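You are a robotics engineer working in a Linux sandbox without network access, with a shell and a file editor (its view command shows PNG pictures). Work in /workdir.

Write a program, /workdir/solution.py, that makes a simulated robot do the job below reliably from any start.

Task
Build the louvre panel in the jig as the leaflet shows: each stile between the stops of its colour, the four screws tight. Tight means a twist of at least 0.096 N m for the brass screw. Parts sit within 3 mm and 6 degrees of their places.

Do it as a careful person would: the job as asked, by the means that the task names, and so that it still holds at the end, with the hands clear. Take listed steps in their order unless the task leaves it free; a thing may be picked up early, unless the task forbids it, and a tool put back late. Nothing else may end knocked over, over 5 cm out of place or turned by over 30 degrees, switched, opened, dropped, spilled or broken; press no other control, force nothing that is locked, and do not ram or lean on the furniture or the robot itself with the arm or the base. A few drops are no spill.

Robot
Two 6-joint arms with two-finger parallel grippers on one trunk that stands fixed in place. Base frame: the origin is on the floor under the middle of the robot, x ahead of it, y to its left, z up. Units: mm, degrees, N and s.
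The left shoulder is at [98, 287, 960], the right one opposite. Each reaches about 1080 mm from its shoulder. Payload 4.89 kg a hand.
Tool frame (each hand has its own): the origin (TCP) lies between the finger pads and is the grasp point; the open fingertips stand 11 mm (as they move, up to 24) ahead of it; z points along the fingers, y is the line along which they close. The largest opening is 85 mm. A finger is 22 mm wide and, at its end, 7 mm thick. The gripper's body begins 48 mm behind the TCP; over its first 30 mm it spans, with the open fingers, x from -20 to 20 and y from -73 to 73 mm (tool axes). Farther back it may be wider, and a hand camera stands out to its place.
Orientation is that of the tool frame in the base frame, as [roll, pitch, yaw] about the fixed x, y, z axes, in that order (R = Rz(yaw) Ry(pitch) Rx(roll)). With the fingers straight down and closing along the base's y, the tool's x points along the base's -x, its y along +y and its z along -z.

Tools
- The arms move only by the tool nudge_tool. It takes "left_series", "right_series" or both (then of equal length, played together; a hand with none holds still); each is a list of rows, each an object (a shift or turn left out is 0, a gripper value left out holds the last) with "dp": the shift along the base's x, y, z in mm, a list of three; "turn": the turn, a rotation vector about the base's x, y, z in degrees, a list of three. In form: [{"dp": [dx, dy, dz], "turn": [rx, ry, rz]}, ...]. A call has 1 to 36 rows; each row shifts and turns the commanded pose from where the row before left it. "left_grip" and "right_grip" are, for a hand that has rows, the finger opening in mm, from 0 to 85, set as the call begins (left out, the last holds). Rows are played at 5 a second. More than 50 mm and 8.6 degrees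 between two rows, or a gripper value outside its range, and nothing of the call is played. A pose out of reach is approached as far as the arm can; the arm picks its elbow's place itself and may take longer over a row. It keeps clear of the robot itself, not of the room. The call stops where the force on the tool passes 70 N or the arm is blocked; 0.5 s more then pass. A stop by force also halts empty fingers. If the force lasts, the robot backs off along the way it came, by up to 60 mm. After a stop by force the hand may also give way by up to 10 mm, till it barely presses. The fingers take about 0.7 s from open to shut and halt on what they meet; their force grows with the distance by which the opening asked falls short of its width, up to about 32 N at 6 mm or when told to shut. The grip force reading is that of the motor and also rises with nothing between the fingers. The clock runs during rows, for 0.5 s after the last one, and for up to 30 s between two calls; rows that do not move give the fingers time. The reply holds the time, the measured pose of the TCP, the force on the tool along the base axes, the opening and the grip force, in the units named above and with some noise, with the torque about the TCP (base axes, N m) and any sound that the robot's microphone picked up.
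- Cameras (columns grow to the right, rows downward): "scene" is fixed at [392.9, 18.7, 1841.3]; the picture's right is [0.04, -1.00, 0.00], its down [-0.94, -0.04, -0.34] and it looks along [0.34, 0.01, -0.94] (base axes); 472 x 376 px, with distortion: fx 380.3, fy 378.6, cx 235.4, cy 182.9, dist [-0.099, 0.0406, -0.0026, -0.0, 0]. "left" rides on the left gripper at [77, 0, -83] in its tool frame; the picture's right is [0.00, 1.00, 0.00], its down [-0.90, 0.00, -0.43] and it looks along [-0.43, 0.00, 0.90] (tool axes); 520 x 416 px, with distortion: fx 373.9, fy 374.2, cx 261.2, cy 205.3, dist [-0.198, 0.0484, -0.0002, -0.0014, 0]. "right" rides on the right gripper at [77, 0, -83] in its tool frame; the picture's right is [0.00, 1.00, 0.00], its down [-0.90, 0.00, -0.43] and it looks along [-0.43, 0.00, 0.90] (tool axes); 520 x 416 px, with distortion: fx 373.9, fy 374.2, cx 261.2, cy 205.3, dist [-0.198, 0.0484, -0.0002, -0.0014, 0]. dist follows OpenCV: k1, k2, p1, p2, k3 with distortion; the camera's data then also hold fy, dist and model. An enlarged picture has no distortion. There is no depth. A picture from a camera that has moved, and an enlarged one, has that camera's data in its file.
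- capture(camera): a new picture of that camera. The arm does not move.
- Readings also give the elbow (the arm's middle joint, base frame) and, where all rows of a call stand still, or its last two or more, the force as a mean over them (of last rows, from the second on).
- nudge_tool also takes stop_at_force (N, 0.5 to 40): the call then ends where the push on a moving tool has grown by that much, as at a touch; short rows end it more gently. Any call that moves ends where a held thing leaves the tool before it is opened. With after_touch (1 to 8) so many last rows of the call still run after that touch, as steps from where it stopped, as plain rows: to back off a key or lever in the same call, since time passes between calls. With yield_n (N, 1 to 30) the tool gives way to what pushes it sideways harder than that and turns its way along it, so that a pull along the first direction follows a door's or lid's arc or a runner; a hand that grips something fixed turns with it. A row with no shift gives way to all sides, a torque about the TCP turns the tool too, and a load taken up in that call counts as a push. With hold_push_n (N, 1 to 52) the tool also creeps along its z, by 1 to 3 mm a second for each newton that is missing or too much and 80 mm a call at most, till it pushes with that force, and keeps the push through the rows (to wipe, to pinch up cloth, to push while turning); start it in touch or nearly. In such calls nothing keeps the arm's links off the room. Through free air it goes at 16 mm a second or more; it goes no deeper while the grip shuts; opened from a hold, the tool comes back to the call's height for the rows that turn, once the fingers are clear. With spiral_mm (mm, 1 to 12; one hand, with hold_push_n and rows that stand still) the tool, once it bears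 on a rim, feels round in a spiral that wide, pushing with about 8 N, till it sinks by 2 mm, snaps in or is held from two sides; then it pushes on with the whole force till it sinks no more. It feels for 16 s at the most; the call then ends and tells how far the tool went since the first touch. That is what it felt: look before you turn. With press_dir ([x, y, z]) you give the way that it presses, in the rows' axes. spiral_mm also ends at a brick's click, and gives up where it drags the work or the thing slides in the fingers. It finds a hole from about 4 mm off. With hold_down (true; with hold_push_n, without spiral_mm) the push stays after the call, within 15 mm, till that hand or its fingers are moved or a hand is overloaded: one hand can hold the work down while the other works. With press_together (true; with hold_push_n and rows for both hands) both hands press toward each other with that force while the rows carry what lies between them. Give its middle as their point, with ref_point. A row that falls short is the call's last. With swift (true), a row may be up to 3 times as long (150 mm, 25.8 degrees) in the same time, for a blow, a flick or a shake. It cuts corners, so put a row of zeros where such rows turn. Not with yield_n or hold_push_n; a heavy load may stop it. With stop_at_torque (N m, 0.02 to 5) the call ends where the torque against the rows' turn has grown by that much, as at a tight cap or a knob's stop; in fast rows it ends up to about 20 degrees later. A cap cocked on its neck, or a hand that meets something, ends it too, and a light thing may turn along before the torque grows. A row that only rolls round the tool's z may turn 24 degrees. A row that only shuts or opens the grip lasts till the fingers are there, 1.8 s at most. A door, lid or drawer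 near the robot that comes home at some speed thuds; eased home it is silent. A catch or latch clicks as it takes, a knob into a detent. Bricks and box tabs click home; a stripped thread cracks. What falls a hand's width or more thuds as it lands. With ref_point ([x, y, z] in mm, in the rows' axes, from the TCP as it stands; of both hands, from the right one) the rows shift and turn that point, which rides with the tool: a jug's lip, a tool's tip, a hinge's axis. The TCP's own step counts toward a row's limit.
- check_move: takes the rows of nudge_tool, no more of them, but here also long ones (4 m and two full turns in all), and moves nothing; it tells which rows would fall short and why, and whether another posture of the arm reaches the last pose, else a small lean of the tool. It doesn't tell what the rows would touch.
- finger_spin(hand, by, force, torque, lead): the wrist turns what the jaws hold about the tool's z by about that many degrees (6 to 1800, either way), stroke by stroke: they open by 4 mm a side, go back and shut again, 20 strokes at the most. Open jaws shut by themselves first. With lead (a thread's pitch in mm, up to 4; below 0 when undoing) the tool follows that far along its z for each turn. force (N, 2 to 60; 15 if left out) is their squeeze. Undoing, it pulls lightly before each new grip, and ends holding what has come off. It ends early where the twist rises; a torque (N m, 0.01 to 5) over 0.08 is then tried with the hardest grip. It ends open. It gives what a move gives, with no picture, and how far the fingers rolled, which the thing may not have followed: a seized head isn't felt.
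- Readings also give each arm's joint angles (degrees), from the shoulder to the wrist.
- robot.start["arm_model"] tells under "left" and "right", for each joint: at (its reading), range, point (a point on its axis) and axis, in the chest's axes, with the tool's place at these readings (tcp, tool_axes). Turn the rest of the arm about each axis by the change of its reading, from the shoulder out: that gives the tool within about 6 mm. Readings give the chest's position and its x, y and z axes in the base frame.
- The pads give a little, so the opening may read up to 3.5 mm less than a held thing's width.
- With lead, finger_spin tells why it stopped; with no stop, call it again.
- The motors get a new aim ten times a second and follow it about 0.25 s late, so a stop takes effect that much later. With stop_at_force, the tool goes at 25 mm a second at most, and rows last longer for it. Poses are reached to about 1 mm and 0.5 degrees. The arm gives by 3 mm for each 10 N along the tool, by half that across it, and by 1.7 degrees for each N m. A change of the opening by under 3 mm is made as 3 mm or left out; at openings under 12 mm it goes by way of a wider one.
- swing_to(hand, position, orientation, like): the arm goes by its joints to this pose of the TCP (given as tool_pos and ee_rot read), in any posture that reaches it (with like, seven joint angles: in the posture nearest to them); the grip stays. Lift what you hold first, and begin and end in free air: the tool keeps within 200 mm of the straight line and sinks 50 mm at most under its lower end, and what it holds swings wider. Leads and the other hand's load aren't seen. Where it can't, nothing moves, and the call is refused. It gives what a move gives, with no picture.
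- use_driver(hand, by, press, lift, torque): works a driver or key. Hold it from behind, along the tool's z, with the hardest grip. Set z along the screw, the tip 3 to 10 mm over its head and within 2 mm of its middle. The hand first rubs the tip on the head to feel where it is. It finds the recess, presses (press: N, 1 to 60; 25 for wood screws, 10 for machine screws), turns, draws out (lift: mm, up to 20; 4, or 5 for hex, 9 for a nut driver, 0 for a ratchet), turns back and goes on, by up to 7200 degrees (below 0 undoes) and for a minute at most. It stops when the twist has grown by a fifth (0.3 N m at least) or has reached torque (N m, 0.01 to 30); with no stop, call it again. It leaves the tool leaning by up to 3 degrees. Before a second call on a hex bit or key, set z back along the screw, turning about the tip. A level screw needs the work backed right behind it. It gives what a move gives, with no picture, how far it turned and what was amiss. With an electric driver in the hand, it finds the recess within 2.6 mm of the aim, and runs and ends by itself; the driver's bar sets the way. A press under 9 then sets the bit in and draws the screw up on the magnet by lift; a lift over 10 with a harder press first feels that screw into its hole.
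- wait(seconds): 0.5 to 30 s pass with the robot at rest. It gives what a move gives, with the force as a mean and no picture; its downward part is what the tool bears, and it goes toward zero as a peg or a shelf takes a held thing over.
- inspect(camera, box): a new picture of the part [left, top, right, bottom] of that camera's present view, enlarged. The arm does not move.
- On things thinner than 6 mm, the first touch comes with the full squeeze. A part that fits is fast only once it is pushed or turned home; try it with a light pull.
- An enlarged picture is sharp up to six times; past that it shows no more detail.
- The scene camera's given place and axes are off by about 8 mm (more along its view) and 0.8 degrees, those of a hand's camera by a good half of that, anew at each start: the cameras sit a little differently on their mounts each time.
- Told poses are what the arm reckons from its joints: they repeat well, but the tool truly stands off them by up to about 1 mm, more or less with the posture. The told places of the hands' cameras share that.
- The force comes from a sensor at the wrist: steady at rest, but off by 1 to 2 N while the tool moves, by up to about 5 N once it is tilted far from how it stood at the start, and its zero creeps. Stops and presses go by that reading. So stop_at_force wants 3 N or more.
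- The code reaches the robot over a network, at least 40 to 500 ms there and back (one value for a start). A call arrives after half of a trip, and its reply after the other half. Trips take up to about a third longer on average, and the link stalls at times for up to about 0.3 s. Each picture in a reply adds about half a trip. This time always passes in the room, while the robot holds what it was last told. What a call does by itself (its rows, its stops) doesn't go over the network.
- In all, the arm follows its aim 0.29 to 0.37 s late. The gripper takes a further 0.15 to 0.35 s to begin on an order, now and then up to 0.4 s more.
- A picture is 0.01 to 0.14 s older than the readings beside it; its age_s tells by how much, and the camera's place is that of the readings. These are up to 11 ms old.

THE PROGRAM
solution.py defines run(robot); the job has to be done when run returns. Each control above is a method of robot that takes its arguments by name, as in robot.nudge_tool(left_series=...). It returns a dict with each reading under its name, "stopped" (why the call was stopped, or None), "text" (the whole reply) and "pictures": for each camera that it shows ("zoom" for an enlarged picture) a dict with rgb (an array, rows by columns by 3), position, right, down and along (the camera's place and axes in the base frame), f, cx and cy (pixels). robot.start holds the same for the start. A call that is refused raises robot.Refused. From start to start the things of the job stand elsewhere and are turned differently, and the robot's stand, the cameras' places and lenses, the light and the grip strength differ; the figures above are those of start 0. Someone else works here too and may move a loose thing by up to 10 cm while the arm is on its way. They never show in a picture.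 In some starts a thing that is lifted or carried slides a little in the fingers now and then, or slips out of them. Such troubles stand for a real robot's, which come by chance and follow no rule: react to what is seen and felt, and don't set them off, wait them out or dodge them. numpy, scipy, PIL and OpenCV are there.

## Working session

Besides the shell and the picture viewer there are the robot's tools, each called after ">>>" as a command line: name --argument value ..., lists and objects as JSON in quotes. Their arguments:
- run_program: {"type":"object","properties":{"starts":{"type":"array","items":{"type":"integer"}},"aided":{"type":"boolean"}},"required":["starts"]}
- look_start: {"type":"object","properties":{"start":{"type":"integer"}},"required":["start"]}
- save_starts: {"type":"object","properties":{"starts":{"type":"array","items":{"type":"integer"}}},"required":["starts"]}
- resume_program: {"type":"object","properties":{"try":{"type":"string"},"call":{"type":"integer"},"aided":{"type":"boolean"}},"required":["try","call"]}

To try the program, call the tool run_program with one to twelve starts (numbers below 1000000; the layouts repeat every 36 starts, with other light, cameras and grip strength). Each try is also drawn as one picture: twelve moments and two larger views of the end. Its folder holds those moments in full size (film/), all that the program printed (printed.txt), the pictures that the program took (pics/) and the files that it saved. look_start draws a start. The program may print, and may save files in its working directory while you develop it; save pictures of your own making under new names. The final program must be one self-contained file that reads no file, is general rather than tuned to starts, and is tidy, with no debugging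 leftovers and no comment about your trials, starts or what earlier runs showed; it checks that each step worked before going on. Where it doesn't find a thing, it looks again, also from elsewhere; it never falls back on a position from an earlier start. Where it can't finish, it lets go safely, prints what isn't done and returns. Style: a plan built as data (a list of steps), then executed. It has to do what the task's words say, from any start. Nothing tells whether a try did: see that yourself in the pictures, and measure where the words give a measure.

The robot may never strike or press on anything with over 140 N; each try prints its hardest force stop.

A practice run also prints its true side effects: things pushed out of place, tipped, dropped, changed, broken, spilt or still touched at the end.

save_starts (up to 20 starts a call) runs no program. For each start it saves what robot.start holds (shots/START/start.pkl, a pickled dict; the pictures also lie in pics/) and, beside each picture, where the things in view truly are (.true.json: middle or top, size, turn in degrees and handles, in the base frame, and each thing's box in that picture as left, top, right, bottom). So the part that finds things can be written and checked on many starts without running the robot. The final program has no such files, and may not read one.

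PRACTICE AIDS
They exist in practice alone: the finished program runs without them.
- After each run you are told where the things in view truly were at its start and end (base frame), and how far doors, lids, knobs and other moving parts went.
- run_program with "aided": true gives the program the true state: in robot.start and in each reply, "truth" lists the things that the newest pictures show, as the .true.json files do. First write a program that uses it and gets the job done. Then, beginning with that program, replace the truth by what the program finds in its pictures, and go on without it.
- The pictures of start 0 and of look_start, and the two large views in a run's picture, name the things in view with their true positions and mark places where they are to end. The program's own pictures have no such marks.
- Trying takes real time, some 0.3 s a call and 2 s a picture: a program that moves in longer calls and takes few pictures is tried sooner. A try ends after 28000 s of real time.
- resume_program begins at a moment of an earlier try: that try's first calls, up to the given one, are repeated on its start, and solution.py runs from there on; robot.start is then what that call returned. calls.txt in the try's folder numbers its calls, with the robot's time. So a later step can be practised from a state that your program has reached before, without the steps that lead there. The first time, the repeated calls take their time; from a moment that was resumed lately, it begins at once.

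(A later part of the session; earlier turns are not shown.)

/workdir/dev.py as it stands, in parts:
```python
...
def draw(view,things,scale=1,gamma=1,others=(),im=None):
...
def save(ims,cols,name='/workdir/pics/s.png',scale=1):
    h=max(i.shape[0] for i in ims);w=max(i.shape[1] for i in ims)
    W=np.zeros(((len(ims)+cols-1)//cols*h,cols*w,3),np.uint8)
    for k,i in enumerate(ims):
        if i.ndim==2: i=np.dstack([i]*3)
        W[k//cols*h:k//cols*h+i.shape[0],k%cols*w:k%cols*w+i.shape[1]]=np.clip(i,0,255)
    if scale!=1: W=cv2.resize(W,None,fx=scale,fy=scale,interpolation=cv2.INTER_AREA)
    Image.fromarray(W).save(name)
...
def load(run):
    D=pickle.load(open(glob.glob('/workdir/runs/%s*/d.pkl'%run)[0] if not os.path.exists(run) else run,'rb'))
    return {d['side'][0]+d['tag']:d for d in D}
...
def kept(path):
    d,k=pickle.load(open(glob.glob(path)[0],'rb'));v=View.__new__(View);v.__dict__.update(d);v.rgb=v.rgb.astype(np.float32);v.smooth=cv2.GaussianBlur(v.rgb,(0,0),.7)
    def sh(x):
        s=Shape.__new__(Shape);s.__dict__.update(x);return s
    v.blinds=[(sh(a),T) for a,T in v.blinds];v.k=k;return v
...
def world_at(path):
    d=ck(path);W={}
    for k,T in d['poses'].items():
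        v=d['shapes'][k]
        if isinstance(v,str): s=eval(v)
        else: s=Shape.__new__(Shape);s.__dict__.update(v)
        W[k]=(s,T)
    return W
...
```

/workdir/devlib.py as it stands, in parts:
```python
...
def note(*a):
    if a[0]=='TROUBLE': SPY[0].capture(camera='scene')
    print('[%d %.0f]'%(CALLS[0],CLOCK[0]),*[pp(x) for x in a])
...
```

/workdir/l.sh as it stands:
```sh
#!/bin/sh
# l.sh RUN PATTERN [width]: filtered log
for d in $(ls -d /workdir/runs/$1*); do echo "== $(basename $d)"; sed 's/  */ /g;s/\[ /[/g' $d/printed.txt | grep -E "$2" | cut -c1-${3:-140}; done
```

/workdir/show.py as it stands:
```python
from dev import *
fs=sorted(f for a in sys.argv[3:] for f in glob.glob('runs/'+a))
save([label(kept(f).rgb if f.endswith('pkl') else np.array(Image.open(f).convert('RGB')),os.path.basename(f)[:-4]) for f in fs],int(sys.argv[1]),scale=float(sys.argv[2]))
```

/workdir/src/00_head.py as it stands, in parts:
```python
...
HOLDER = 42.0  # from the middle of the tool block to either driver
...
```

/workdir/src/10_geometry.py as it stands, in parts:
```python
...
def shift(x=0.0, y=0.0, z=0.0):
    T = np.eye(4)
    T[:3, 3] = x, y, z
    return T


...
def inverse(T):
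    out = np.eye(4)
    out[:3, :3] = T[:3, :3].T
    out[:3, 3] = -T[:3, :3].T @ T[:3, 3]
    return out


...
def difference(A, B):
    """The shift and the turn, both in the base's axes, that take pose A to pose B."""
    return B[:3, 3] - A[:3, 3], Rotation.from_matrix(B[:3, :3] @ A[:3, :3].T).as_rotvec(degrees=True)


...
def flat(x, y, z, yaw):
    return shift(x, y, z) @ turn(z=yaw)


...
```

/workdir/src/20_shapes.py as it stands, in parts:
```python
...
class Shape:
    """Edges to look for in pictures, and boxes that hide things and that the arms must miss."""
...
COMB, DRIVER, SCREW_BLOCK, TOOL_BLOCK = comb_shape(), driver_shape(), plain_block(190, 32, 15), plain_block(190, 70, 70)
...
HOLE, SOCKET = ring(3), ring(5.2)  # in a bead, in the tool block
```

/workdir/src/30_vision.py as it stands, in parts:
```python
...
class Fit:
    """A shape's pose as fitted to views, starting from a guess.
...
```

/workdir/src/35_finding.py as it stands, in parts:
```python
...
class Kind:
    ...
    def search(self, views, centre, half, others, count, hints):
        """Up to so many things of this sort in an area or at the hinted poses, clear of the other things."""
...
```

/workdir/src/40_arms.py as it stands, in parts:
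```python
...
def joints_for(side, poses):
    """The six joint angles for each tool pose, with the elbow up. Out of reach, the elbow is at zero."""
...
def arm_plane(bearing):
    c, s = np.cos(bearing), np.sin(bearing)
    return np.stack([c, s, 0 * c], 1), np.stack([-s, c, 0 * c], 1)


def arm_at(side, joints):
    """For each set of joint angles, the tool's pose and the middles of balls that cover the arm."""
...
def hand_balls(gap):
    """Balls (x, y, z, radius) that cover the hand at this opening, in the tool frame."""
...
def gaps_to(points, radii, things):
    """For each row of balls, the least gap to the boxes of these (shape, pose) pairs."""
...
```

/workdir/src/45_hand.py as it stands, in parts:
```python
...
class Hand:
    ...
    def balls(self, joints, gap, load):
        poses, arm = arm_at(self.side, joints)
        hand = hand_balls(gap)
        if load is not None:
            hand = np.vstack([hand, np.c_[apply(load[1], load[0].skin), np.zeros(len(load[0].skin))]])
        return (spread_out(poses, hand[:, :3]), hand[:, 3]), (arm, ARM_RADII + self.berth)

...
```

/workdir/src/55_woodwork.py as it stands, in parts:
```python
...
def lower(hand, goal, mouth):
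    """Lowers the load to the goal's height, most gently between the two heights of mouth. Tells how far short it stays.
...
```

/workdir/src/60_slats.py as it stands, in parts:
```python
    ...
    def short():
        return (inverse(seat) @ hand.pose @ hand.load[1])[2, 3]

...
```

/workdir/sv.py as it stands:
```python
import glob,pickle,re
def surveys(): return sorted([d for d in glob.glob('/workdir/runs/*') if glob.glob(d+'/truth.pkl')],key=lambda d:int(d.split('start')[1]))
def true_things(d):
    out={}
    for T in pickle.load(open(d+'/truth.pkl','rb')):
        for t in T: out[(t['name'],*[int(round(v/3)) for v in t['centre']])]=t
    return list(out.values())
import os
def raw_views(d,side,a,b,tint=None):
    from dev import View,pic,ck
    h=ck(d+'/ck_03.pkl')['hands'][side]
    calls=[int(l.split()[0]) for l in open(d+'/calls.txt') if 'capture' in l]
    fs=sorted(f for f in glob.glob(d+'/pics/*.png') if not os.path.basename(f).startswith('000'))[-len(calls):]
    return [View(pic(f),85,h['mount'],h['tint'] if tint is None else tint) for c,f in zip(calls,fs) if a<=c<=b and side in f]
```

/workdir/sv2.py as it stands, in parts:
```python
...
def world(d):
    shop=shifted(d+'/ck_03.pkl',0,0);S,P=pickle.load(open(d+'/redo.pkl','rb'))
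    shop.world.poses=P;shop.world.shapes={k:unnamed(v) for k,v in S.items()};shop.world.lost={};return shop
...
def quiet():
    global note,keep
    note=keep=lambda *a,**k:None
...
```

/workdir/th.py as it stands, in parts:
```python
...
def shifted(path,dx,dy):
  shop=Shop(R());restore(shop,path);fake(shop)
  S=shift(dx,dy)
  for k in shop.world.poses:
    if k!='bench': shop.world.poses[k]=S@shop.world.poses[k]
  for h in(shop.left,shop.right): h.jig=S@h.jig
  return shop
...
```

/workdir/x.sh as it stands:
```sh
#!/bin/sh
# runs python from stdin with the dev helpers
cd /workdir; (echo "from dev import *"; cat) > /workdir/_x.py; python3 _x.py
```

```bash
cd /workdir && grep -l "robot's body" runs/*/replies.txt; grep -o "stopped in row.*" runs/039*/replies.txt | sed -n 1,3p | cut -c1-300; grep '^\[836\]' runs/039*/replies.txt | grep -o "stopped in row.*"; cat z.sh sv2.py | head -120
```

```text
runs/039_start105/replies.txt
stopped in row 15 (left hand): the force on the tool changed by as much as was asked; the commanded pose now lies on the row's line, as far along as the tool got
stopped in row 7 (left hand): the force on the tool changed by as much as was asked; the commanded pose now lies on the row's line, as far along as the tool got
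stopped in row 11 (left hand): the force on the tool changed by as much as was asked; the commanded pose now lies on the row's line, as far along as the tool got
stopped in row 4 (left hand): the force on the tool changed by as much as was asked; the commanded pose now lies on the row's line, as far along as the tool got
#!/bin/sh
# python from stdin with sv2.py (replay/check/world/pmap over the survey runs)
cd /workdir; (echo "exec(open('/workdir/sv2.py').read())"; cat) > /workdir/_z.py; OMP_NUM_THREADS=1 OPENBLAS_NUM_THREADS=1 python3 _z.py
exec(open('/workdir/th.py').read().split('import copy')[0])
import json
from PIL import Image
from sv import surveys,true_things
def pic(path):
    j=json.load(open(path[:-4]+'.json'));j['rgb']=np.array(Image.open(path).convert('RGB'));return j
def replay(d,quiet=True):
    "redo the survey's vision on its saved pictures; returns the shop and the views by call number"
    global note,keep
    keep=lambda *a,**k:None
    if quiet: note=lambda *a:None
    shop=shifted(d+'/ck_01.pkl',0,0)
    calls=[int(l.split()[0]) for l in open(d+'/calls.txt') if 'capture' in l]
    fs=sorted(f for f in glob.glob(d+'/pics/*.png') if not os.path.basename(f).startswith('000'))[-len(calls):]
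    V={}
    for h,first in((shop.right,len(calls)-21),(shop.left,len(calls)-16)):
        h.tint=tint_from(View(pic(fs[first]),85,h.mount,np.ones(3)),h.jig)
        V.update({k-len(calls)+22:View(pic(f),85,h.mount,h.tint) for k,f in enumerate(fs) if h.side in f})
    queue=[V[k] for k in range(13,19)]
    for h in(shop.left,shop.right): h.look_at=lambda *a,**k:queue.pop(0)
    shop.survey_supplies();shop.survey_woodwork()
    for h in(shop.left,shop.right): del h.look_at
    return shop,V
NEED=WOODWORK+SLATS+['comb','screw block','driver','tool block']
def check(d):
    shop,V=replay(d);P=shop.world.poses;tt=true_things(d);bad=[]
    pickle.dump(({k:named(v) for k,v in shop.world.shapes.items()},P),open(d+'/redo.pkl','wb'))
    for k in NEED:
        if k not in P: bad.append(k);continue
        key={'driver':'electric cross screwdriver','comb':'slat comb','slat':'louvre slat'}.get(k.split()[0],k)
        ts=[t for t in tt if t['name']==key]
        if len(ts)>=(6 if 'louvre' in key else 1):
            t=min(ts,key=lambda t:np.hypot(*(P[k][:2,3]-t['centre'][:2])));e=np.hypot(*(P[k][:2,3]-t['centre'][:2]));a=(yaw_of(P[k])-t['yaw']+90)%180-90
            if e>4 or(abs(a)>3 and 'louvre' not in key): bad.append((k,round(e),round(a)))
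    return d[-2:],bad
def world(d):
    shop=shifted(d+'/ck_03.pkl',0,0);S,P=pickle.load(open(d+'/redo.pkl','rb'))
    shop.world.poses=P;shop.world.shapes={k:unnamed(v) for k,v in S.items()};shop.world.lost={};return shop
def pmap(f,items):
    import multiprocessing as mp
    with mp.get_context('fork').Pool(min(8,os.cpu_count())) as p: return p.map(f,items,1)
def built(d):
    "fake shop with the panel built"
    shop=world(d);W=shop.world;j=shop.right.jig
    for n in SLATS: W.drop(n)
    for n,s,T in(('red stile',STILE['red'],flat(-90,0,18,-90)),('blue stile',STILE['blue'],flat(90,0,18,90)),('rail 1',RAIL,flat(0,120,18,0)),('rail 2',RAIL,flat(0,-120,18,0)),('bead 1',BEAD,flat(90,0,40,90)),('bead 2',BEAD,flat(-90,0,40,-90))): W.put(n,s,j@T)
    for n,y in zip(SLATS,range(80,-81,-32)): W.put(n,SLAT,j@shift(0,y,19)@turn(x=45))
    shop.seated=set(WOODWORK+SLATS);shop.park(shop.right);shop.park(shop.left)
    return shop
def quiet():
    global note,keep
    note=keep=lambda *a,**k:None
def by(n): return [d for d in surveys() if d.endswith('start%d'%n)][0]
def culprit(hand,G,gap,skip=('bench',)):
    q=joints_for(hand.side,G);groups=hand.balls(q,gap,hand.load);best=(99,'','')
    for n,T in hand.world.poses.items():
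        if n in skip: continue
        for part,(p,r) in zip(('hand','arm'),groups):
            best=min(best,(float(gaps_to(p,r,[(hand.world.shapes[n],T)])[0]),n,part))
    return best
```

```bash
cd /workdir && sed -n 1,40p th.py | cut -c1-220; ./z.sh <<'E'
quiet()
shop=shifted('runs/039_start105/ck_18.pkl',0,0);h=shop.left
def P(p,r):
    T=shift(*p);T[:3,:3]=Rotation.from_euler('xyz',r,degrees=True).as_matrix();return T
def report(h,T,gap):
    q=joints_for('left',T);groups=h.balls(q,gap,None);out=[]
    for n,X in h.world.poses.items():
        if n=='bench': continue
        for part,(p,r) in zip(('hand','arm'),groups):
            g=[float(gaps_to(p[:,k:k+1],r[k:k+1],[(h.world.shapes[n],X)])[0]) for k in range(p.shape[1])]
            k=int(np.argmin(g));out.append((round(g[k],1),n,part,k,hand_balls(gap)[k].round(1) if part=='hand' else p[0,k].round()))
    for o in sorted(out,key=lambda o:o[0])[:3]: print(o)
print(difference(shop.right.jig,shop.left.jig))
report(h,P([858.6,86.7,766.6],[180,3.9,-164.9]),19)
print('lean');report(h,P([1010,273.5,794.5],[-179.5,-48.6,26.1]),34)
report(h,P([1008.4,272.3,763.4],[-179.5,-48.6,26.1]),34)
def selfgap(T,gap):
    q=joints_for('left',T);(p,r),(a,ra)=h.balls(q,gap,None)
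    D=np.linalg.norm(p[0][:,None]-a[0][None,:19],axis=2)-r[:,None]-ra[:19]
    i,j=np.unravel_index(D.argmin(),D.shape);print(q.round(),D.min().round(1),hand_balls(gap)[i],j)
selfgap(P([768.3,324.9,816.9],[-179.5,-58.8,73.3]),19)
selfgap(P([764.1,323.4,825.8],[149.2,-45.3,114.7]),19)
E
```

```text
import glob,pickle
for f in sorted(glob.glob('/workdir/src/*.py')): exec(compile(open(f).read(),f,'exec'))
exec(open('/workdir/devlib.py').read())
class R:
    start={f'{s}_{k}':v for s in('left','right') for k,v in dict(tool_pos=[500,0,1000],ee_rot=[180,0,180],finger_gap=85,ft_force=[0,0,0],torque=[0,0,0]).items()}
def fake(shop):
    for r in(shop.left,shop.right):
        def play(poses,grip=None,r=r,**k):
            r.aim=r.pose=poses[-1]
            if grip is not None: r.gap=grip
            return False
        r.play=play;r.look=lambda r=r:print('   look',r.side,pp(r.pose),joints_for(r.side,r.pose)[0].round())
def shifted(path,dx,dy):
  shop=Shop(R());restore(shop,path);fake(shop)
  S=shift(dx,dy)
  for k in shop.world.poses:
    if k!='bench': shop.world.poses[k]=S@shop.world.poses[k]
  for h in(shop.left,shop.right): h.jig=S@h.jig
  return shop
import copy
for dx,dy in((0,0),(50,-150),(50,0),(0,-150)):
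  shop=shifted('/workdir/runs/025_start0/ck_19.pkl',dx,dy);L=shop.left;r=shop.right;print('==',dx,dy)
  options = [(abs(lean - 46) / 4, 42.0, turn(z=flip) @ shift(z=-24) @ turn(y=-lean) @ FINGERS_DOWN) for flip in (0, 180) for lean in (42, 46, 50, 54)]
  T=shop.world.poses['driver'];L.look_at(apply(T, (0, 0, -30)), 200, heading("left", T[:3, 3]), 35)
  w,o,g=choose_grasp(L,'driver',options,[above(seat, 2) for seat in driver_seats(shop, SCREWS[0])],50.)
  L.travel(above(T@g,50),o);L.load=DRIVER,inverse(g);L.held='driver';L.gap=42;shop.world.drop('driver');L.line(above(L.aim,36))
  for name in SCREWS:
   try:
    shop.park(r)
    way=best_seat(L,[above(seat,2) for seat in driver_seats(shop,name)],20.)
    L.travel(above(driver_seats(shop,name)[way],16)@inverse(L.load[1]))
    [r.look_at(apply(shop.world.poses[name], (0, 0, 22)), 200, yaw, 50, (0, -15, 15)) for yaw in (25, 95)]
    L.line(above(L.aim,-28));print('   room',r.room([r.pose]))
    hold_bead(shop,name);r.line(above(r.aim,24));shop.park(r);L.line(above(L.aim,32))
   except Trouble as t: print(t)
  guess=flat(*T[:2,3],810,0);L.look_at(guess[:3, 3], 230, heading("left", guess[:3, 3]), 45);L.travel(above(T@g,85))
(array([-0.21,  0.04,  0.  ]), array([ 0.  ,  0.  , -0.12]))
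(4.4, 'jig', 'hand', 36, array([  3. , -15.5,  10.3,   4. ]))
(5.2, 'rail 1', 'hand', 46, array([  5. , -36.5, -25.7,  11. ]))
(15.7, 'comb', 'hand', 64, array([ 7.2, 13.2,  6.5,  3.8]))
lean
(6.1, 'hand driver', 'arm', 18, array([790., 322., 886.]))
(25.0, 'driver', 'arm', 17, array([793., 346., 886.]))
(27.6, 'tool block', 'arm', 18, array([790., 322., 886.]))
(4.9, 'tool block', 'arm', 18, array([789., 321., 855.]))
(6.7, 'hand driver', 'arm', 18, array([789., 321., 855.]))
(18.5, 'screw block', 'hand', 14, array([-45.,   0., -95.,  19.]))
[[ 13.  52.  85. 141. 149. -95.]] 9.6 [   0.    0. -135.   44.] 18
[[ 13.  49.  86. 138. 143. -68.]] -10.8 [  83.    0. -101.   27.] 18
```

```bash
cd /workdir
cat dev.py | head -60 | cut -c1-200; ls runs/03[59]*/*socket* runs/03[59]*/*pre_driver*; python3 - <<'E'
import json,glob
j=json.load(open(sorted(glob.glob('/workdir/shots/0/pics/*left*.true.json')+glob.glob('/workdir/shots/0/*left*.true.json'))[0]))
print([t['name'] for t in (j if isinstance(j,list) else j.get('things',j))])
E
```

```text
import glob,pickle,os,sys,time,json
for f in sorted(glob.glob('/workdir/src/[0-4]*.py')): exec(compile(open(f).read(),f,'exec'))
from PIL import Image
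np.set_printoptions(precision=2,suppress=True,linewidth=200)
def draw(view,things,scale=1,gamma=1,others=(),im=None):
    if im is None:
        im=cv2.resize((255*np.clip(view.rgb/255,0,1)**gamma).astype(np.uint8),None,fx=scale,fy=scale,interpolation=cv2.INTER_CUBIC)
    for shape,T in things:
        m,h=shape.pieces(apply(inverse(T),view.pose[:3,3]));m=apply(T,m);h=h@T[:3,:3].T
        if not len(m): continue
        k=view.sees(m,[o for o in others if o[1] is not T],shape)
        for a,b in zip(view.project((m-.5*h)[k]),view.project((m+.5*h)[k])):
            cv2.line(im,tuple(np.round(((a+.5)*scale-.5)*16).astype(int)),tuple(np.round(((b+.5)*scale-.5)*16).astype(int)),(0,255,255),1,cv2.LINE_AA,4)
    return im
def save(ims,cols,name='/workdir/pics/s.png',scale=1):
    h=max(i.shape[0] for i in ims);w=max(i.shape[1] for i in ims)
    W=np.zeros(((len(ims)+cols-1)//cols*h,cols*w,3),np.uint8)
    for k,i in enumerate(ims):
        if i.ndim==2: i=np.dstack([i]*3)
        W[k//cols*h:k//cols*h+i.shape[0],k%cols*w:k%cols*w+i.shape[1]]=np.clip(i,0,255)
    if scale!=1: W=cv2.resize(W,None,fx=scale,fy=scale,interpolation=cv2.INTER_AREA)
    Image.fromarray(W).save(name)
def label(im,t):
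    im=np.ascontiguousarray(np.clip(im,0,255).astype(np.uint8))
    cv2.putText(im,str(t),(4,16),0,.5,(0,0,0),3);cv2.putText(im,str(t),(4,16),0,.5,(255,255,0),1);return im
def edge_offsets(shape,pairs,width=2.5):
    "pairs: (view,T,others). per-edge offset perpendicular to the edge, in the shape's frame"
    A={};
    for v,T,o in pairs:
        t=Trace(v,shape,T,o,6)
        if not len(t.points): continue
        J=slopes(lambda d:t.predict(T@shift(*d)),3);f,w=t.match(np.zeros(len(J)),width)
        for e,j,a,b in zip(t.owners,J,f,w): A.setdefault(e,[]).append((*j,a,b))
    out={}
    for e,r in sorted(A.items()):
        r=np.array(r);J=r[:,:3];d=np.zeros(3)
        for c in(4,2,1,1):
            w=r[:,4]/(1+((r[:,3]-J@d)/c)**2)
            N=J.T@(J*w[:,None])+np.eye(3)*2;d=np.linalg.solve(N,J.T@(w*r[:,3]))
        out[e]=(d,len(r),w.mean())
    return out
def param_fit(build,p0,T0,stations,others=(),iters=4,free=(1,1,1,.01,.01,1),cam=(.5,.5,.5,.08,.08,.08),width=3):
    "stations: list of lists of views sharing one camera pose"
    names=list(p0);p=np.array([p0[k] for k in names],float);n=len(p);T=T0.copy();ns=len(stations)
    dc=np.zeros((ns,6));base=[[v.pose.copy() for v in st] for st in stations]
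    for it in range(iters):
        S=build(**dict(zip(names,p)));E=S.edges
        dE=[(build(**dict(zip(names,p+d*.05))).edges-E)/.05 for d in np.eye(n)]
        rows=[];F=[];W=[]
        for k,st in enumerate(stations):
            for v,b in zip(st,base[k]):
                v.pose=nudged(b,dc[k]);t=Trace(v,S,T,others,8)
                if not len(t.points): continue
                a,bb=E[t.owners,0],E[t.owners,1];fr=(np.sum((t.points-a)*(bb-a),1)/np.sum((bb-a)**2,1))[:,None]
                Jo=slopes(lambda d:t.predict(nudged(T,d)),6);Jc=slopes(lambda d:t.predict(T,nudged(v.pose,d)),6)
                J=np.zeros((len(Jo),n+6+6*ns));J[:,n:n+6]=Jo;J[:,n+6+6*k:n+12+6*k]=Jc
                for i,e in enumerate(dE): J[:,i]=np.sum(Jo[:,:3]*(e[t.owners,0]*(1-fr)+e[t.owners,1]*fr),1)
                f,w=t.match(np.zeros(len(J)),width if it<2 else 1.5);rows.append(J);F.append(f);W.append(w)
        J=np.vstack(rows);F=np.concatenate(F);W=np.concatenate(W);sig=np.r_[np.full(n,2.),free,np.tile(cam,ns)];d=np.zeros(len(sig));cur=np.r_[np.zeros(n+6),dc.ravel()]
        for c in(3,2,1,1):
runs/035_start104/v0928_pre_driver_154.pkl
runs/035_start105/v1048_pre_driver_170.pkl
runs/035_start73/v0823_pre_driver_123.pkl
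runs/035_start73/v0838_pre_driver_126.pkl
runs/035_start75/v0824_pre_driver_117.pkl
runs/035_start88/v0651_pre_driver_87.pkl
runs/035_start88/v0678_pre_driver_92.pkl
runs/035_start88/v0696_pre_driver_96.pkl
runs/035_start88/v0831_socket_110.pkl
runs/035_start88/v0847_socket_112.pkl
runs/035_start89/v1002_pre_driver_165.pkl
runs/035_start91/v0803_pre_driver_125.pkl
runs/035_start91/v0924_socket_139.pkl
runs/035_start92/v0755_pre_driver_102.pkl
runs/035_start92/v0770_pre_driver_105.pkl
runs/035_start92/v1039_socket_134.pkl
runs/035_start92/v1054_socket_136.pkl
runs/035_start93/v0765_pre_driver_109.pkl
runs/035_start93/v0816_pre_driver_118.pkl
runs/035_start93/v0938_socket_132.pkl
runs/035_start97/v0697_pre_driver_93.pkl
runs/035_start97/v0712_pre_driver_96.pkl
runs/035_start97/v0840_socket_110.pkl
runs/039_start105/v0951_pre_driver_42.pkl
runs/039_start105/v1079_socket_56.pkl
runs/039_start105/v1092_socket_58.pkl
runs/039_start105/v1109_socket_60.pkl
runs/039_start105/v1123_socket_62.pkl
['red-tipped stile', 'louvre rail', 'cover bead', 'blue-tipped stile', 'louvre rail', 'cover bead', 'louvre slat', 'louvre slat', 'louvre slat', 'louvre slat', 'louvre slat', 'louvre slat', 'brass screw', 'brass screw', 'brass screw', 'brass screw']
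```

```bash
cd /workdir && sed -n '/^def kept/,$p' dev.py | cut -c1-200; ./x.sh <<'E'
ims=[]
for d in ['035_start88','035_start91','035_start92','035_start93','035_start97','039_start105']:
    c=pickle.load(open(sorted(glob.glob(f'runs/{d}/ck_19.pkl'))[0],'rb'))
    B=c['poses']['tool block'];D=c['poses']['driver']
    vs=kept(sorted(glob.glob(f'runs/{d}/*socket*'))[0]);vp=kept(sorted(glob.glob(f'runs/{d}/*pre_driver*'))[-1]);vh=kept(sorted(glob.glob(f'runs/{d}/*hover_driver*'))[-1])
    g=B@shift(HOLDER,0,70)
    s=Fit(SOCKET,flat(*g[:3,3],0),[vs],(6,6,0,0,0,0))
    f=Fit(TOOL_BLOCK,B,[vp,vh],(3,3,0,0,0,2),[(DRIVER,D)])
    f1=Fit(TOOL_BLOCK,B,[vp],(3,3,0,0,0,2),[(DRIVER,D)])
    print(d,round(s.share,2),'survey',(inverse(B)@s.pose)[:2,3],'refit',round(f.share,2),(inverse(f.pose)@s.pose)[:2,3],round(f1.share,2),(inverse(f1.pose)@s.pose)[:2,3],'top',(inverse(B)@D)[:2,3], 'tilt',np.degrees(np.arccos(-vs.pose[2,2])).round())
    ims+=[draw(vp,[(TOOL_BLOCK,f.pose)])]
save(ims,3,scale=.8)
E
```

```text
def kept(path):
    d,k=pickle.load(open(glob.glob(path)[0],'rb'));v=View.__new__(View);v.__dict__.update(d);v.rgb=v.rgb.astype(np.float32);v.smooth=cv2.GaussianBlur(v.rgb,(0,0),.7)
    def sh(x):
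        s=Shape.__new__(Shape);s.__dict__.update(x);return s
    v.blinds=[(sh(a),T) for a,T in v.blinds];v.k=k;return v
def note(*a): print(*a)
def keep(*a,**k): pass
def pic(path):
    path=glob.glob(path)[0];j=json.load(open(path[:-4]+'.json'));j['rgb']=np.array(Image.open(path).convert('RGB'));return j
def ck(path): return pickle.load(open(glob.glob(path)[0],'rb'))
def world_at(path):
    d=ck(path);W={}
    for k,T in d['poses'].items():
        v=d['shapes'][k]
        if isinstance(v,str): s=eval(v)
        else: s=Shape.__new__(Shape);s.__dict__.update(v)
        W[k]=(s,T)
    return W
def note(*a):
    print(*[('<%s r%s>'%(x[:3,3].round(1),Rotation.from_matrix(x[:3,:3]).as_euler('xyz',degrees=True).round(1)) if isinstance(x,np.ndarray) and x.shape==(4,4) else '%.2f'%x if isinstance(x,(float,np.f
def views_of(run,ckn,side,a,b,gap=85):
    h=ck('runs/%s/ck_%02d.pkl'%(run,ckn))['hands'][side]
    fs=[f for f in sorted(glob.glob('runs/%s/pics/*_%s.png'%(run,side))) if a<=int(os.path.basename(f).split('_')[0])<=b]
    return [View(pic(f),gap,h['mount'],h['tint']) for f in fs]
def views_of(run,ckn,side,a,b,gap=85):
    "hand pictures between two call numbers (full runs only)"
    h=ck('runs/%s/ck_%02d.pkl'%(run,ckn))['hands'][side]
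    calls=[int(l.split()[0]) for l in open('runs/%s/calls.txt'%run) if 'capture' in l]
    fs=sorted(f for f in glob.glob('runs/%s/pics/*.png'%run) if not os.path.basename(f).startswith('000'))
    fs=fs[-len(calls):]
    return [View(pic(f),gap,h['mount'],h['tint']) for c,f in zip(calls,fs) if a<=c<=b and side in f]
035_start88 1.0 survey [43.29 -0.28] refit 1.0 [43.29  0.15] 1.0 [43.29  0.15] top [41.81 -1.93] tilt 45.0
035_start91 1.0 survey [42.68 -0.14] refit 0.82 [42.37  0.36] 0.82 [42.37  0.36] top [41.73 -2.19] tilt 45.0
035_start92 1.0 survey [43.45  1.27] refit 0.79 [43.52  0.31] 0.79 [43.52  0.31] top [41.95 -1.25] tilt 45.0
035_start93 1.0 survey [43.24  0.39] refit 0.85 [43.08 -0.32] 0.85 [43.08 -0.32] top [42.  -1.8] tilt 45.0
035_start97 1.0 survey [42.71  1.22] refit 0.74 [42.61  0.44] 0.74 [42.61  0.44] top [41.42 -1.14] tilt 45.0
039_start105 1.0 survey [43.02 -0.17] refit 0.81 [43.23  0.27] 0.81 [43.23  0.27] top [43.89 -1.3 ] tilt 44.0
```

```bash
cd /workdir && ./x.sh <<'E'
for p in ['035_start105/ck_02','035_start105/ck_16','039_start105/ck_17','039_start105/ck_18','039_start105/ck_19']:
    c=ck(f'runs/{p}.pkl');note(p,c['poses']['tool block'],c['poses']['driver'])
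W=world_at('runs/039_start105/ck_19.pkl')
ims=[]
for f in sorted(glob.glob('runs/039_start105/v085[28]_survey*'))+glob.glob('runs/039_start105/v0951*'):
    v=kept(f);T=W['hand driver'][1]
    S=Shape([((x,y,70),(x,y,197)) for x in(-17,17) for y in(-17,17)]+[((0,0,70),(0,0,197))],[[(0,1),(0,1),(0,1)]])
    ims.append(draw(v,[(S,T),W['tool block']],1.3))
save(ims,2)
E
ls runs/038*; ./l.sh 038 . 160 | head -40
```

```text
035_start105/ck_02 <[799.6 418.3 740. ] r[ 0.   0.  19.2]> <[839.2 430.5 966.1] r[  -0.3   -0.  -160.9]>
035_start105/ck_16 <[799.6 418.6 740. ] r[ 0.  -0.  19.2]> <[839.3 430.7 966.1] r[ 0.4 -0.  19.4]>
039_start105/ck_17 <[799.6 418.6 740. ] r[ 0.  -0.  19.2]> <[839.3 430.7 966.1] r[ 0.4 -0.  19.4]>
039_start105/ck_18 <[799.6 418.6 740. ] r[ 0.  -0.  19.2]> <[839.3 430.7 966.1] r[ 0.4 -0.  19.4]>
039_start105/ck_19 <[797.8 421.5 740. ] r[ 0.   0.  17.4]> <[840.1 433.4 966.6] r[ 0.3  0.3 17.3]>
calls.txt
film
film.png
printed.txt
replies.txt
solution.py
== 038_start105
0 0 64 [-0.7 -0.3 64.2] ['the left forearm leant on something, up to 5 N'] ['the left forearm leant on something, up to 5 N']
0 -20 62 [-0.6 -21.1 61.7] ['the left forearm leant on something, up to 8 N'] ['the left forearm leant on something, up to 8 N']
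0 -40 54 [-0.7 -40.7 53.1] ['the left forearm leant on something, up to 6 N'] ['the left forearm leant on something, up to 6 N']
0 -55 32 [-1.1 -55.4 30.5] ['the left forearm leant on something, up to 4 N'] ['the left forearm leant on something, up to 4 N']
0 -70 26 [-0.9 -70.2 23.5] [] []
0 -85 26 [-1.3 -86.3 24. ] [] []
0 25 64 [-1.2 24.1 63. ] ['the left forearm leant on something, up to 5 N'] ['the left forearm leant on something, up to 5 N']
0 50 66 [-0.9 48.5 63.6] ['the left forearm leant on something, up to 4 N'] ['the left forearm leant on something, up to 4 N']
0 75 38 [-1.6 74.2 36.7] ['the left forearm leant on something, up to 11 N'] ['the left forearm leant on something, up to 11 N']
-25 0 64 [-26.1 -1.2 63.8] ['the left forearm leant on something, up to 11 N'] ['the left forearm leant on something, up to 11 N']
-45 0 58 [-46. -0.9 56.9] ['the left forearm leant on something, up to 8 N'] ['the left forearm leant on something, up to 8 N']
-25 -40 50 [-25.8 -40.1 48.4] ['the left forearm leant on something, up to 6 N'] ['the left forearm leant on something, up to 6 N']
['stopped', 'text', 'clock', 'left_tool_pos', 'left_ee_rot', 'left_ft_force', 'left_torque', 'left_finger_gap', 'left_gripper_force', 'left_joint angles', 'left
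 
```

View /workdir/pics/s.png

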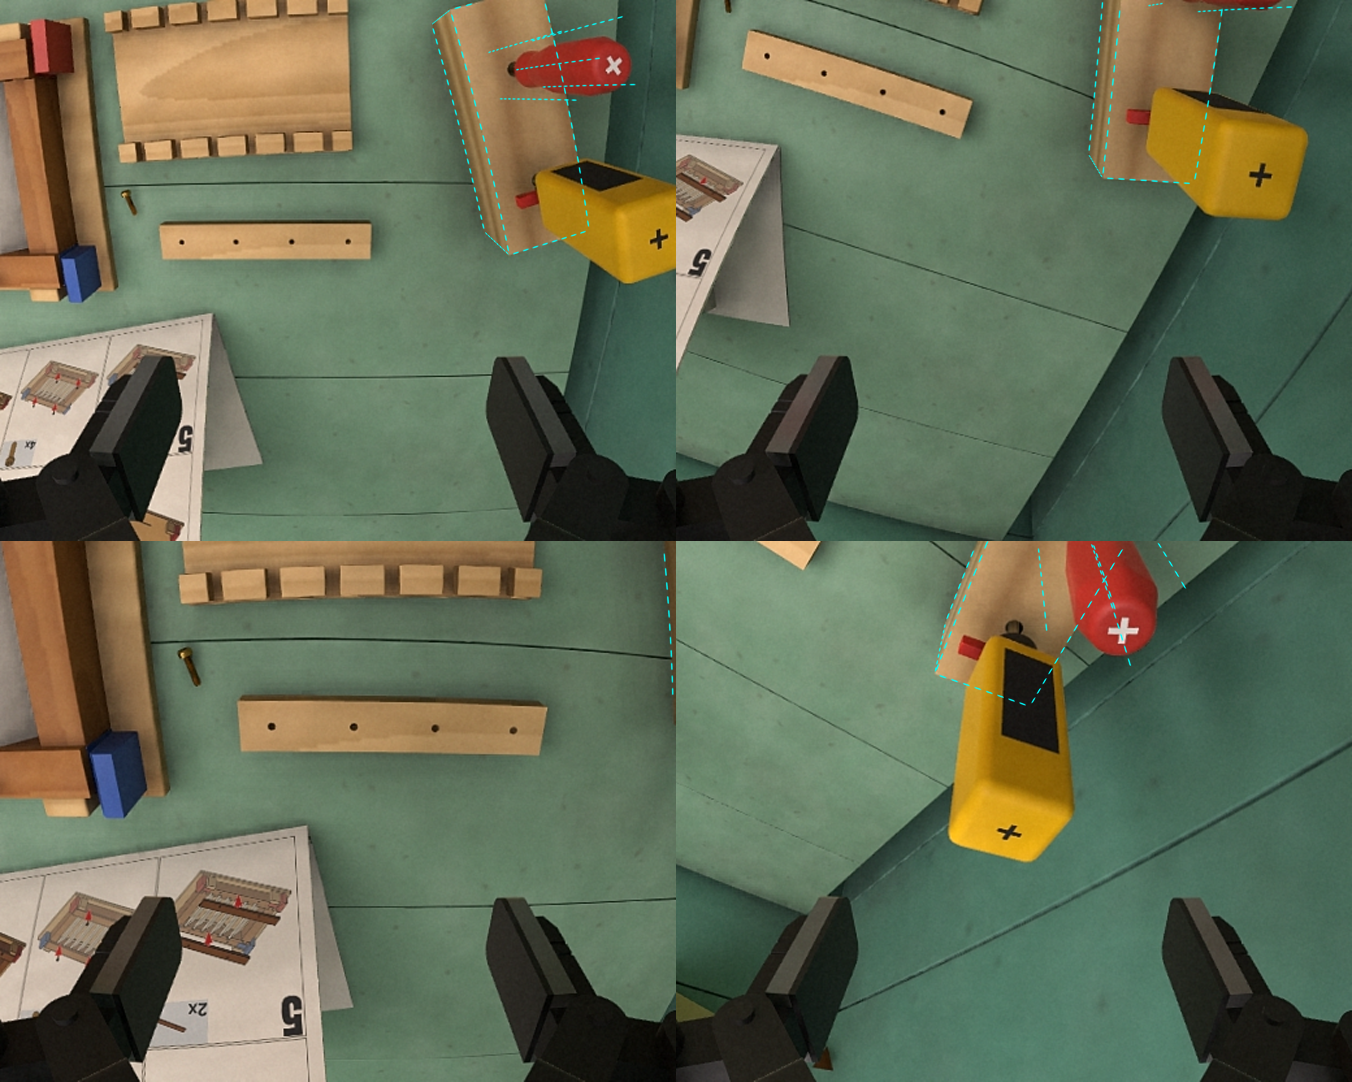

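```bash
cd /workdir && sed -n '/^def run/,$p' runs/038*/solution.py | tail -45 | cut -c1-200; grep -E '^\[(745|748|749|750|751|753|754)\]' runs/039*/replies.txt | grep -oE "^\[[0-9]+\]|left_tool_pos: [^;]*|left_ft_force: [^;]*|left_joint angles[^;]*|left_elbow[^;]*|leant[^;]*" | tr '\n' ' ' | sed 's/ \[\([0-9]*\)\] /\n[\1] /g'
```

```text
            if not ok:
                note('FAILED',number,step[0])
                if not GO_ON or number<5 or shop.left.held or shop.right.held: break
                shop.world.drop(step[2] if len(step)>2 else '')
            shop.right.rest();checkpoint(shop,'%02d'%(number+1));note('DONE',number,step[0],'tries',shop.tries,'cpu',time.process_time()-t0)
        else: note('ALL DONE')
    except Exception: traceback.print_exc(file=__import__('sys').stdout)
    print(' '*3000)
STEP=[0];DROPS={};RNG=np.random.default_rng(1)
_play=Hand.play
def chaos_play(self,poses,grip=None,**k):
    "dev only: lets the load fall during a travel. DROPS: step -> list of (travel count with load, share of the way)"
    todo=DROPS.get(STEP[0])
    if todo and self.held and not k and sys._getframe(1).f_code.co_name=='travel' and len(poses)>3:
        n,share=todo[0]
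        if n>0: todo[0]=(n-1,share)
        else:
            todo.pop(0);c=max(2,int(len(poses)*share));held=self.held
            if c>2: _play(self,poses[:c-2])
            self.held=None;_play(self,poses[c-2:c+1],self.gap+16);note('CHAOS drop',held,self.pose@self.load[1]);_play(self,[self.aim]*2);_play(self,[self.aim]*5,0);self.held=held
            self.mind_load();return True
    return _play(self,poses,grip,**k)
Hand.play=chaos_play
import sys
RESUMES=();RESUME=None;LAST=99;SKIP=();GO_ON=False
def run(robot):
    SPY.append(Spy(robot));shop=Shop(SPY[0]);restore(shop,'/workdir/runs/035_start105/ck_16.pkl');h=shop.left
    top=np.r_[shop.world.poses['hand driver'][:2,3],936.]
    G0=flat(904.2,239.4,756,-12.1)@head_grasp(30)
    def pose_for(knuckle):
        G=G0.copy()
        for _ in range(6):
            arm=arm_at('left',joints_for('left',G))[1][0];G=moved(G,knuckle-arm[16])
        return G
    def knuck():
        q=np.delete(h.reply['left_joint angles'],2);return arm_at('left',q)[1][0][16]
    h.travel(pose_for(top+(-10,0,110)),30.)
    for dx,dy,z0 in((0,0,76),(0,-20,76),(0,-40,76),(0,-55,72),(0,-70,70),(0,-85,60),(0,25,76),(0,50,76),(0,75,76),(-25,0,74),(-45,0,64),(-25,-40,70)):
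        h.line(pose_for(top+(dx,dy,90)),15);h.line(pose_for(top+(dx,dy,z0)),6)
        for z in range(z0,24,-2):
            h.line(pose_for(top+(dx,dy,z)),6)
            if 'leant' in h.reply['text']: break
        print(dx,dy,z,(knuck()-top).round(1),[s for s in h.reply['text'].split('\n') if 'leant' in s],[k for k in h.reply if 'lean' in k or 'press' in k])
        h.line(pose_for(top+(dx,dy,90)),8)
    print(list(h.reply));print(' '*3000)
[745] left_tool_pos: [1010.0, 273.5, 794.5]  left_ft_force: [1.3, -0.1, 1.3]  left_joint angles: [6.8, 71.8, 0.0, 50.0, 165.2, 114.4, -156.8]  left_elbow: [460.0, 366.0, 1092.9]  leant on something, up to 5 N 
[748] left_tool_pos: [1009.4, 272.5, 794.9]  left_ft_force: [1.3, 0.1, 1.6]  left_joint angles: [6.8, 71.7, 0.0, 50.3, 165.4, 114.5, -156.7]  left_elbow: [459.8, 365.1, 1094.1] 
[749] left_tool_pos: [1009.2, 272.2, 794.1]  left_ft_force: [1.5, 0.0, 1.6]  left_joint angles: [6.8, 71.8, 0.0, 50.2, 165.4, 114.5, -156.7]  left_elbow: [459.9, 365.1, 1093.1] 
[750] left_tool_pos: [1008.2, 272.8, 768.2]  left_ft_force: [0.8, -0.2, 1.3]  left_joint angles: [6.8, 74.1, 0.0, 49.5, 167.0, 114.5, -156.8]  left_elbow: [464.9, 365.0, 1076.1]  leant on something, up to 4 N 
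[751] left_tool_pos: [1008.4, 272.3, 763.4]  left_ft_force: [2.7, 0.0, 2.7]  left_joint angles: [6.8, 74.6, 0.0, 49.3, 167.3, 114.5, -156.7]  left_elbow: [466.0, 363.7, 1073.0]  leant on something, up to 4 N 
[753] left_tool_pos: [1008.9, 272.9, 778.3]  left_ft_force: [1.3, 0.5, 0.5]  left_joint angles: [6.8, 73.2, 0.0, 49.8, 166.4, 114.4, -156.7]  left_elbow: [463.0, 364.8, 1083.0] 
[754] left_tool_pos: [1008.6, 273.0, 793.0]  left_ft_force: [1.7, -0.3, 0.7]  left_joint angles: [6.8, 71.8, 0.0, 50.4, 165.6, 114.4, -156.7]  left_elbow: [460.0, 364.8, 1092.9]  
```

```bash
cd /workdir && ls runs/039*/film runs/038*/film; python3 -c "
from PIL import Image;import glob
fs=sorted(glob.glob('runs/038*/film/*'));print([Image.open(f).size for f in fs][:14])"; python3 show.py 2 1.0 '038*/film/*0[58]*'
```

```text
runs/038_start105/film:
00_1460s.png
01_1460s.png
02_1537s.png
03_1537s.png
04_1537s.png
05_1537s.png
06_1620s.png
07_1620s.png
08_1620s.png
09_1620s.png
10_1704s.png
11_1704s.png

runs/039_start105/film:
00_1460s.png
01_1545s.png
02_1715s.png
03_1748s.png
04_1786s.png
05_1874s.png
06_2079s.png
07_2188s.png
08_2259s.png
09_2300s.png
10_2371s.png
11_2371s.png
[(640, 400), (640, 400), (640, 400), (640, 400), (640, 400), (640, 400), (640, 400), (640, 400), (640, 400), (640, 400), (640, 400), (640, 400)]
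```

View /workdir/pics/s.png

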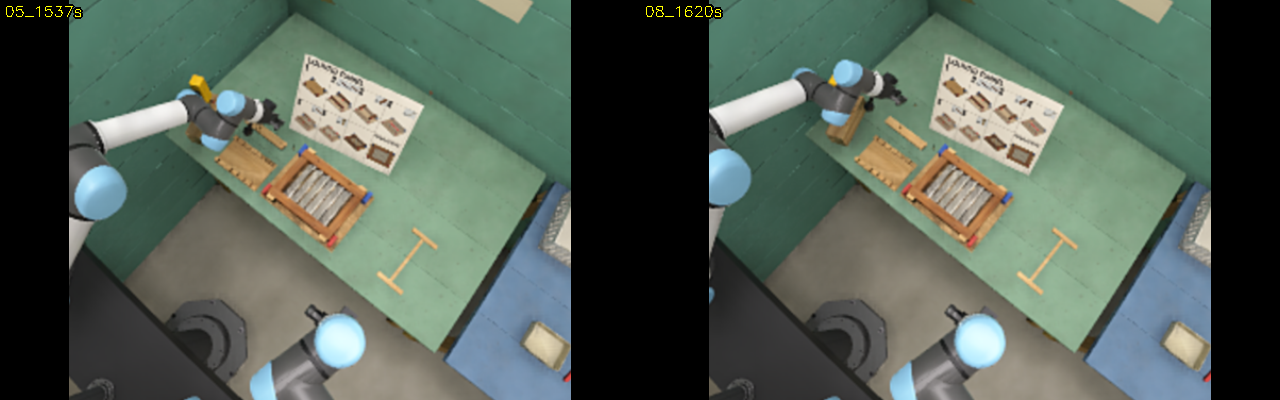

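```bash
cd /workdir && ls runs/*/replies.txt; ./z.sh <<'E'
import re
quiet()
for run,c in (('039_start105','039_start105/ck_17'),('038_start105','035_start105/ck_16'),('036_start105','035_start105/ck_16'),('037_start105','035_start105/ck_16')):
  if not os.path.exists(f'runs/{run}/replies.txt'): continue
  shop=shifted(f'runs/{c}.pkl',0,0);W=shop.world;out=[]
  hd=W.poses['hand driver'][:2,3]
  for l in open(f'runs/{run}/replies.txt'):
    n=int(l[1:l.index(']')])
    if 'left_series' not in l or n>950: continue
    q=np.delete(eval(re.search(r'left_joint angles: (\[.*?\])',l).group(1)),2)
    a=arm_at('left',q)[1][0];e,k=a[0],a[16];P=e+(k-e)*np.linspace(0,1,60)[:,None]
    d=np.hypot(np.maximum(np.hypot(*(P[:,:2]-hd).T)-14,0),np.maximum(P[:,2]-936,0))
    d2=gaps_to(P[:,None],np.zeros(1),[(DRIVER,W.poses['driver'])])
    ac=arm_plane(np.radians([-q[0]]))[1][0]
    out.append((round(min(d.min(),d2.min()),1),n,'hand' if d.min()<d2.min() else 'el',round(392*(1-min((d.min(),d.argmin()),(d2.min(),d2.argmin()))[1]/59)),round(float((np.r_[hd,0]-k)@ac)),'LEANT' if 'leant' in l else ''))
  print(run,*sorted(out)[:(14 if '039' in run else 6)],sep='\n')
E
```

```text
runs/036_start105/replies.txt
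runs/037_start104/replies.txt
runs/038_start105/replies.txt
runs/039_start105/replies.txt
039_start105
(np.float64(60.8), 745, 'hand', 47, 75, 'LEANT')
(np.float64(60.8), 748, 'hand', 47, 75, '')
(np.float64(60.8), 749, 'hand', 47, 75, '')
(np.float64(60.8), 750, 'hand', 47, 75, 'LEANT')
(np.float64(60.8), 751, 'hand', 47, 75, 'LEANT')
(np.float64(60.8), 753, 'hand', 47, 75, '')
(np.float64(60.8), 754, 'hand', 47, 75, '')
(np.float64(62.0), 752, 'hand', 47, 76, '')
(np.float64(84.4), 716, 'hand', 0, 70, '')
(np.float64(84.4), 717, 'hand', 0, 70, '')
(np.float64(92.4), 892, 'hand', 0, 10, '')
(np.float64(92.4), 893, 'hand', 0, 10, '')
(np.float64(96.3), 718, 'hand', 0, 70, '')
(np.float64(97.0), 891, 'hand', 0, 10, '')
038_start105
(np.float64(51.4), 766, 'hand', 0, 55, 'LEANT')
(np.float64(52.9), 765, 'hand', 0, 55, '')
(np.float64(53.7), 764, 'hand', 0, 55, '')
(np.float64(55.7), 763, 'hand', 0, 55, '')
(np.float64(56.5), 762, 'hand', 0, 55, '')
(np.float64(58.2), 761, 'hand', 0, 55, '')
036_start105
(np.float64(61.6), 717, 'hand', 0, 22, 'LEANT')
(np.float64(62.6), 716, 'hand', 0, 21, 'LEANT')
(np.float64(84.5), 718, 'hand', 0, 21, 'LEANT')
(np.float64(86.3), 713, 'hand', 0, 21, '')
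(np.float64(99.0), 707, 'el', 392, 181, '')
(np.float64(99.0), 710, 'el', 392, 49, '')
```

```bash
cd /workdir && cat sim_b.py sim_d.py | cut -c1-240
```

```text
LY=pickle.load(open('/workdir/lying.pkl','rb'))
def sim(d):
    quiet();out=[]
    for T in LY[d[-2:]]:
        shop=built(d);hand=shop.left;W=shop.world;log=[T[:2,3].round().tolist(),round(np.degrees(np.arctan2(T[1,2],T[0,2])))]
        hand.look=lambda:None;W.refit=lambda *a:True;hand.rest=lambda *a:None;hand.force=np.zeros(3)
        def grip(o):
            hand.gap=9 if o==0 else o
        hand.grip=grip
        global note
        note=lambda *a:log.append((round(a[2],1),*a[3:5])) if a[0]=='grasp' and a[2] not in(14,100) else None
        try:
            look_down_at(shop,T[:3,3],170)
            place=apply(hand.jig,(-95,70,44));seats=facing(place,STARTED,range(-45,46,15))
            options = [((60 - tilt) / 4, *lying_grasp(0, -tilt)[1:]) for tilt in (60, 56, 52, 48)]
            for k in range(5):
                W.put('screw 4',SCREW,T)
                c=choose_grasp(hand,'screw 4',options,seats,30.)
                if c: take(hand,'screw 4',c,0,30.,True);log.append('TAKEN');hand.travel(above(seats[3],21)@inverse(hand.load[1]));break
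                p=lay_handy(shop,'screw 4');T=W.lost['screw 4'];look_down_at(shop,p,170)
                log.append((apply(inverse(hand.jig),p)[:2].round().astype(int).tolist(),round(np.degrees(np.arctan2(T[1,2],T[0,2])))))
        except Trouble as t: log.append(str(t))
        out.append(log)
    return d[-2:],out
for r in pmap(sim,[d for d in surveys() if len(LY.get(d[-2:],()))]):
    for o in r[1]: print(r[0],*[str(x).replace('np.float64','') for x in o])
def sim(d):
    quiet();shop=built(d);hand=L=shop.left;r=shop.right;W=shop.world;log=[]
    for h in(L,r): h.look=lambda:None;h.rest=lambda *a:None;h.force=np.zeros(3)
    W.refit=lambda *a:True
    def grip(o): hand.gap=G[0] if o==0 else o
    hand.grip=grip;G=[9]
    global note
    note=lambda *a:log.append('g%.0f'%a[2]) if a[0]=='grasp' else log.append('h%.0f'%a[1]) if a[0]=='hold' else None
    def attempt(tag,f):
        try: f()
        except Trouble as t: log.append('!!'+tag+':'+str(t))
    for k,(name,(side,end)) in enumerate(zip(SCREWS,itertools.product((1,-1),(-1,1)))):
        def f():
            place=apply(hand.jig,(95*side,HOLE_X*end,44));W.put(name,SCREW,shift(*place[:2],STARTED));T=W.poses.pop(name)
            try:
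                look_down_at(shop,place,160)
                if k in(0,2): straighten_bead(shop,side)
                seats=facing(place,STARTED,range(-45,46,15))
                if 'screw block' not in W.poses: return
                B=W.poses['screw block'];hand.look_at(apply(B,(0,0,15)),220,tilt=20)
                for x in(-75,-25,25,75):
                    W.put(name,SCREW,facing(apply(B,(x,0,0)),BENCH+16,[0])[0])
                    options = [(abs(lean - 15) / 8 + abs(yaw) / 30, 9.0, turn(z=yaw) @ head_grasp(lean)) for lean in (0,10, 16, 22, 28, 33, 37) for yaw in (0, -25, 25, -50, 50,-75,75)]
                    c=choose_grasp(hand,name,options,seats,30.);g=log.pop()
                    if float(g[1:])>15: log.append('!%d/%d%s'%(k,x,g))
                take(hand,name,c,0,30.);seat=seats[best_seat(hand,[above(s,1) for s in seats],30.)];hand.travel(above(seat,21)@inverse(hand.load[1]));hand.line(above(hand.aim,-21));leave(hand,30.)
            finally: W.put(name,SCREW,T);hand.held=hand.load=None
        attempt(name,f)
    G[0]=42
    def g():
        if 'driver' not in W.poses: return
        pick_driver(shop)
        for name in SCREWS:
            def f():
                shop.park(r)
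                way=best_seat(L,[above(seat,2) for seat in driver_seats(shop,name)],20.)
                L.travel(above(driver_seats(shop,name)[way],16)@inverse(L.load[1]))
                [r.look_at(apply(W.poses[name], (0, 0, 22)), 200, yaw, 50, (0, -15, 15)) for yaw in (25, 95)]
                L.line(above(L.aim,-28))
                hold_bead(shop,name);r.line(above(r.aim,24));shop.park(r);L.line(above(L.aim,32))
            attempt(name,f)
        T=shop.driver_home;guess=flat(*T[:2,3],810,0);L.look_at(guess[:3, 3], 230, heading("left", guess[:3, 3]), 45);L.travel(above(T,85)@inverse(L.load[1]))
    attempt('driver',g)
    return d[-2:]+' '+' '.join(log)
print('\n'.join(pmap(sim,surveys())))
```

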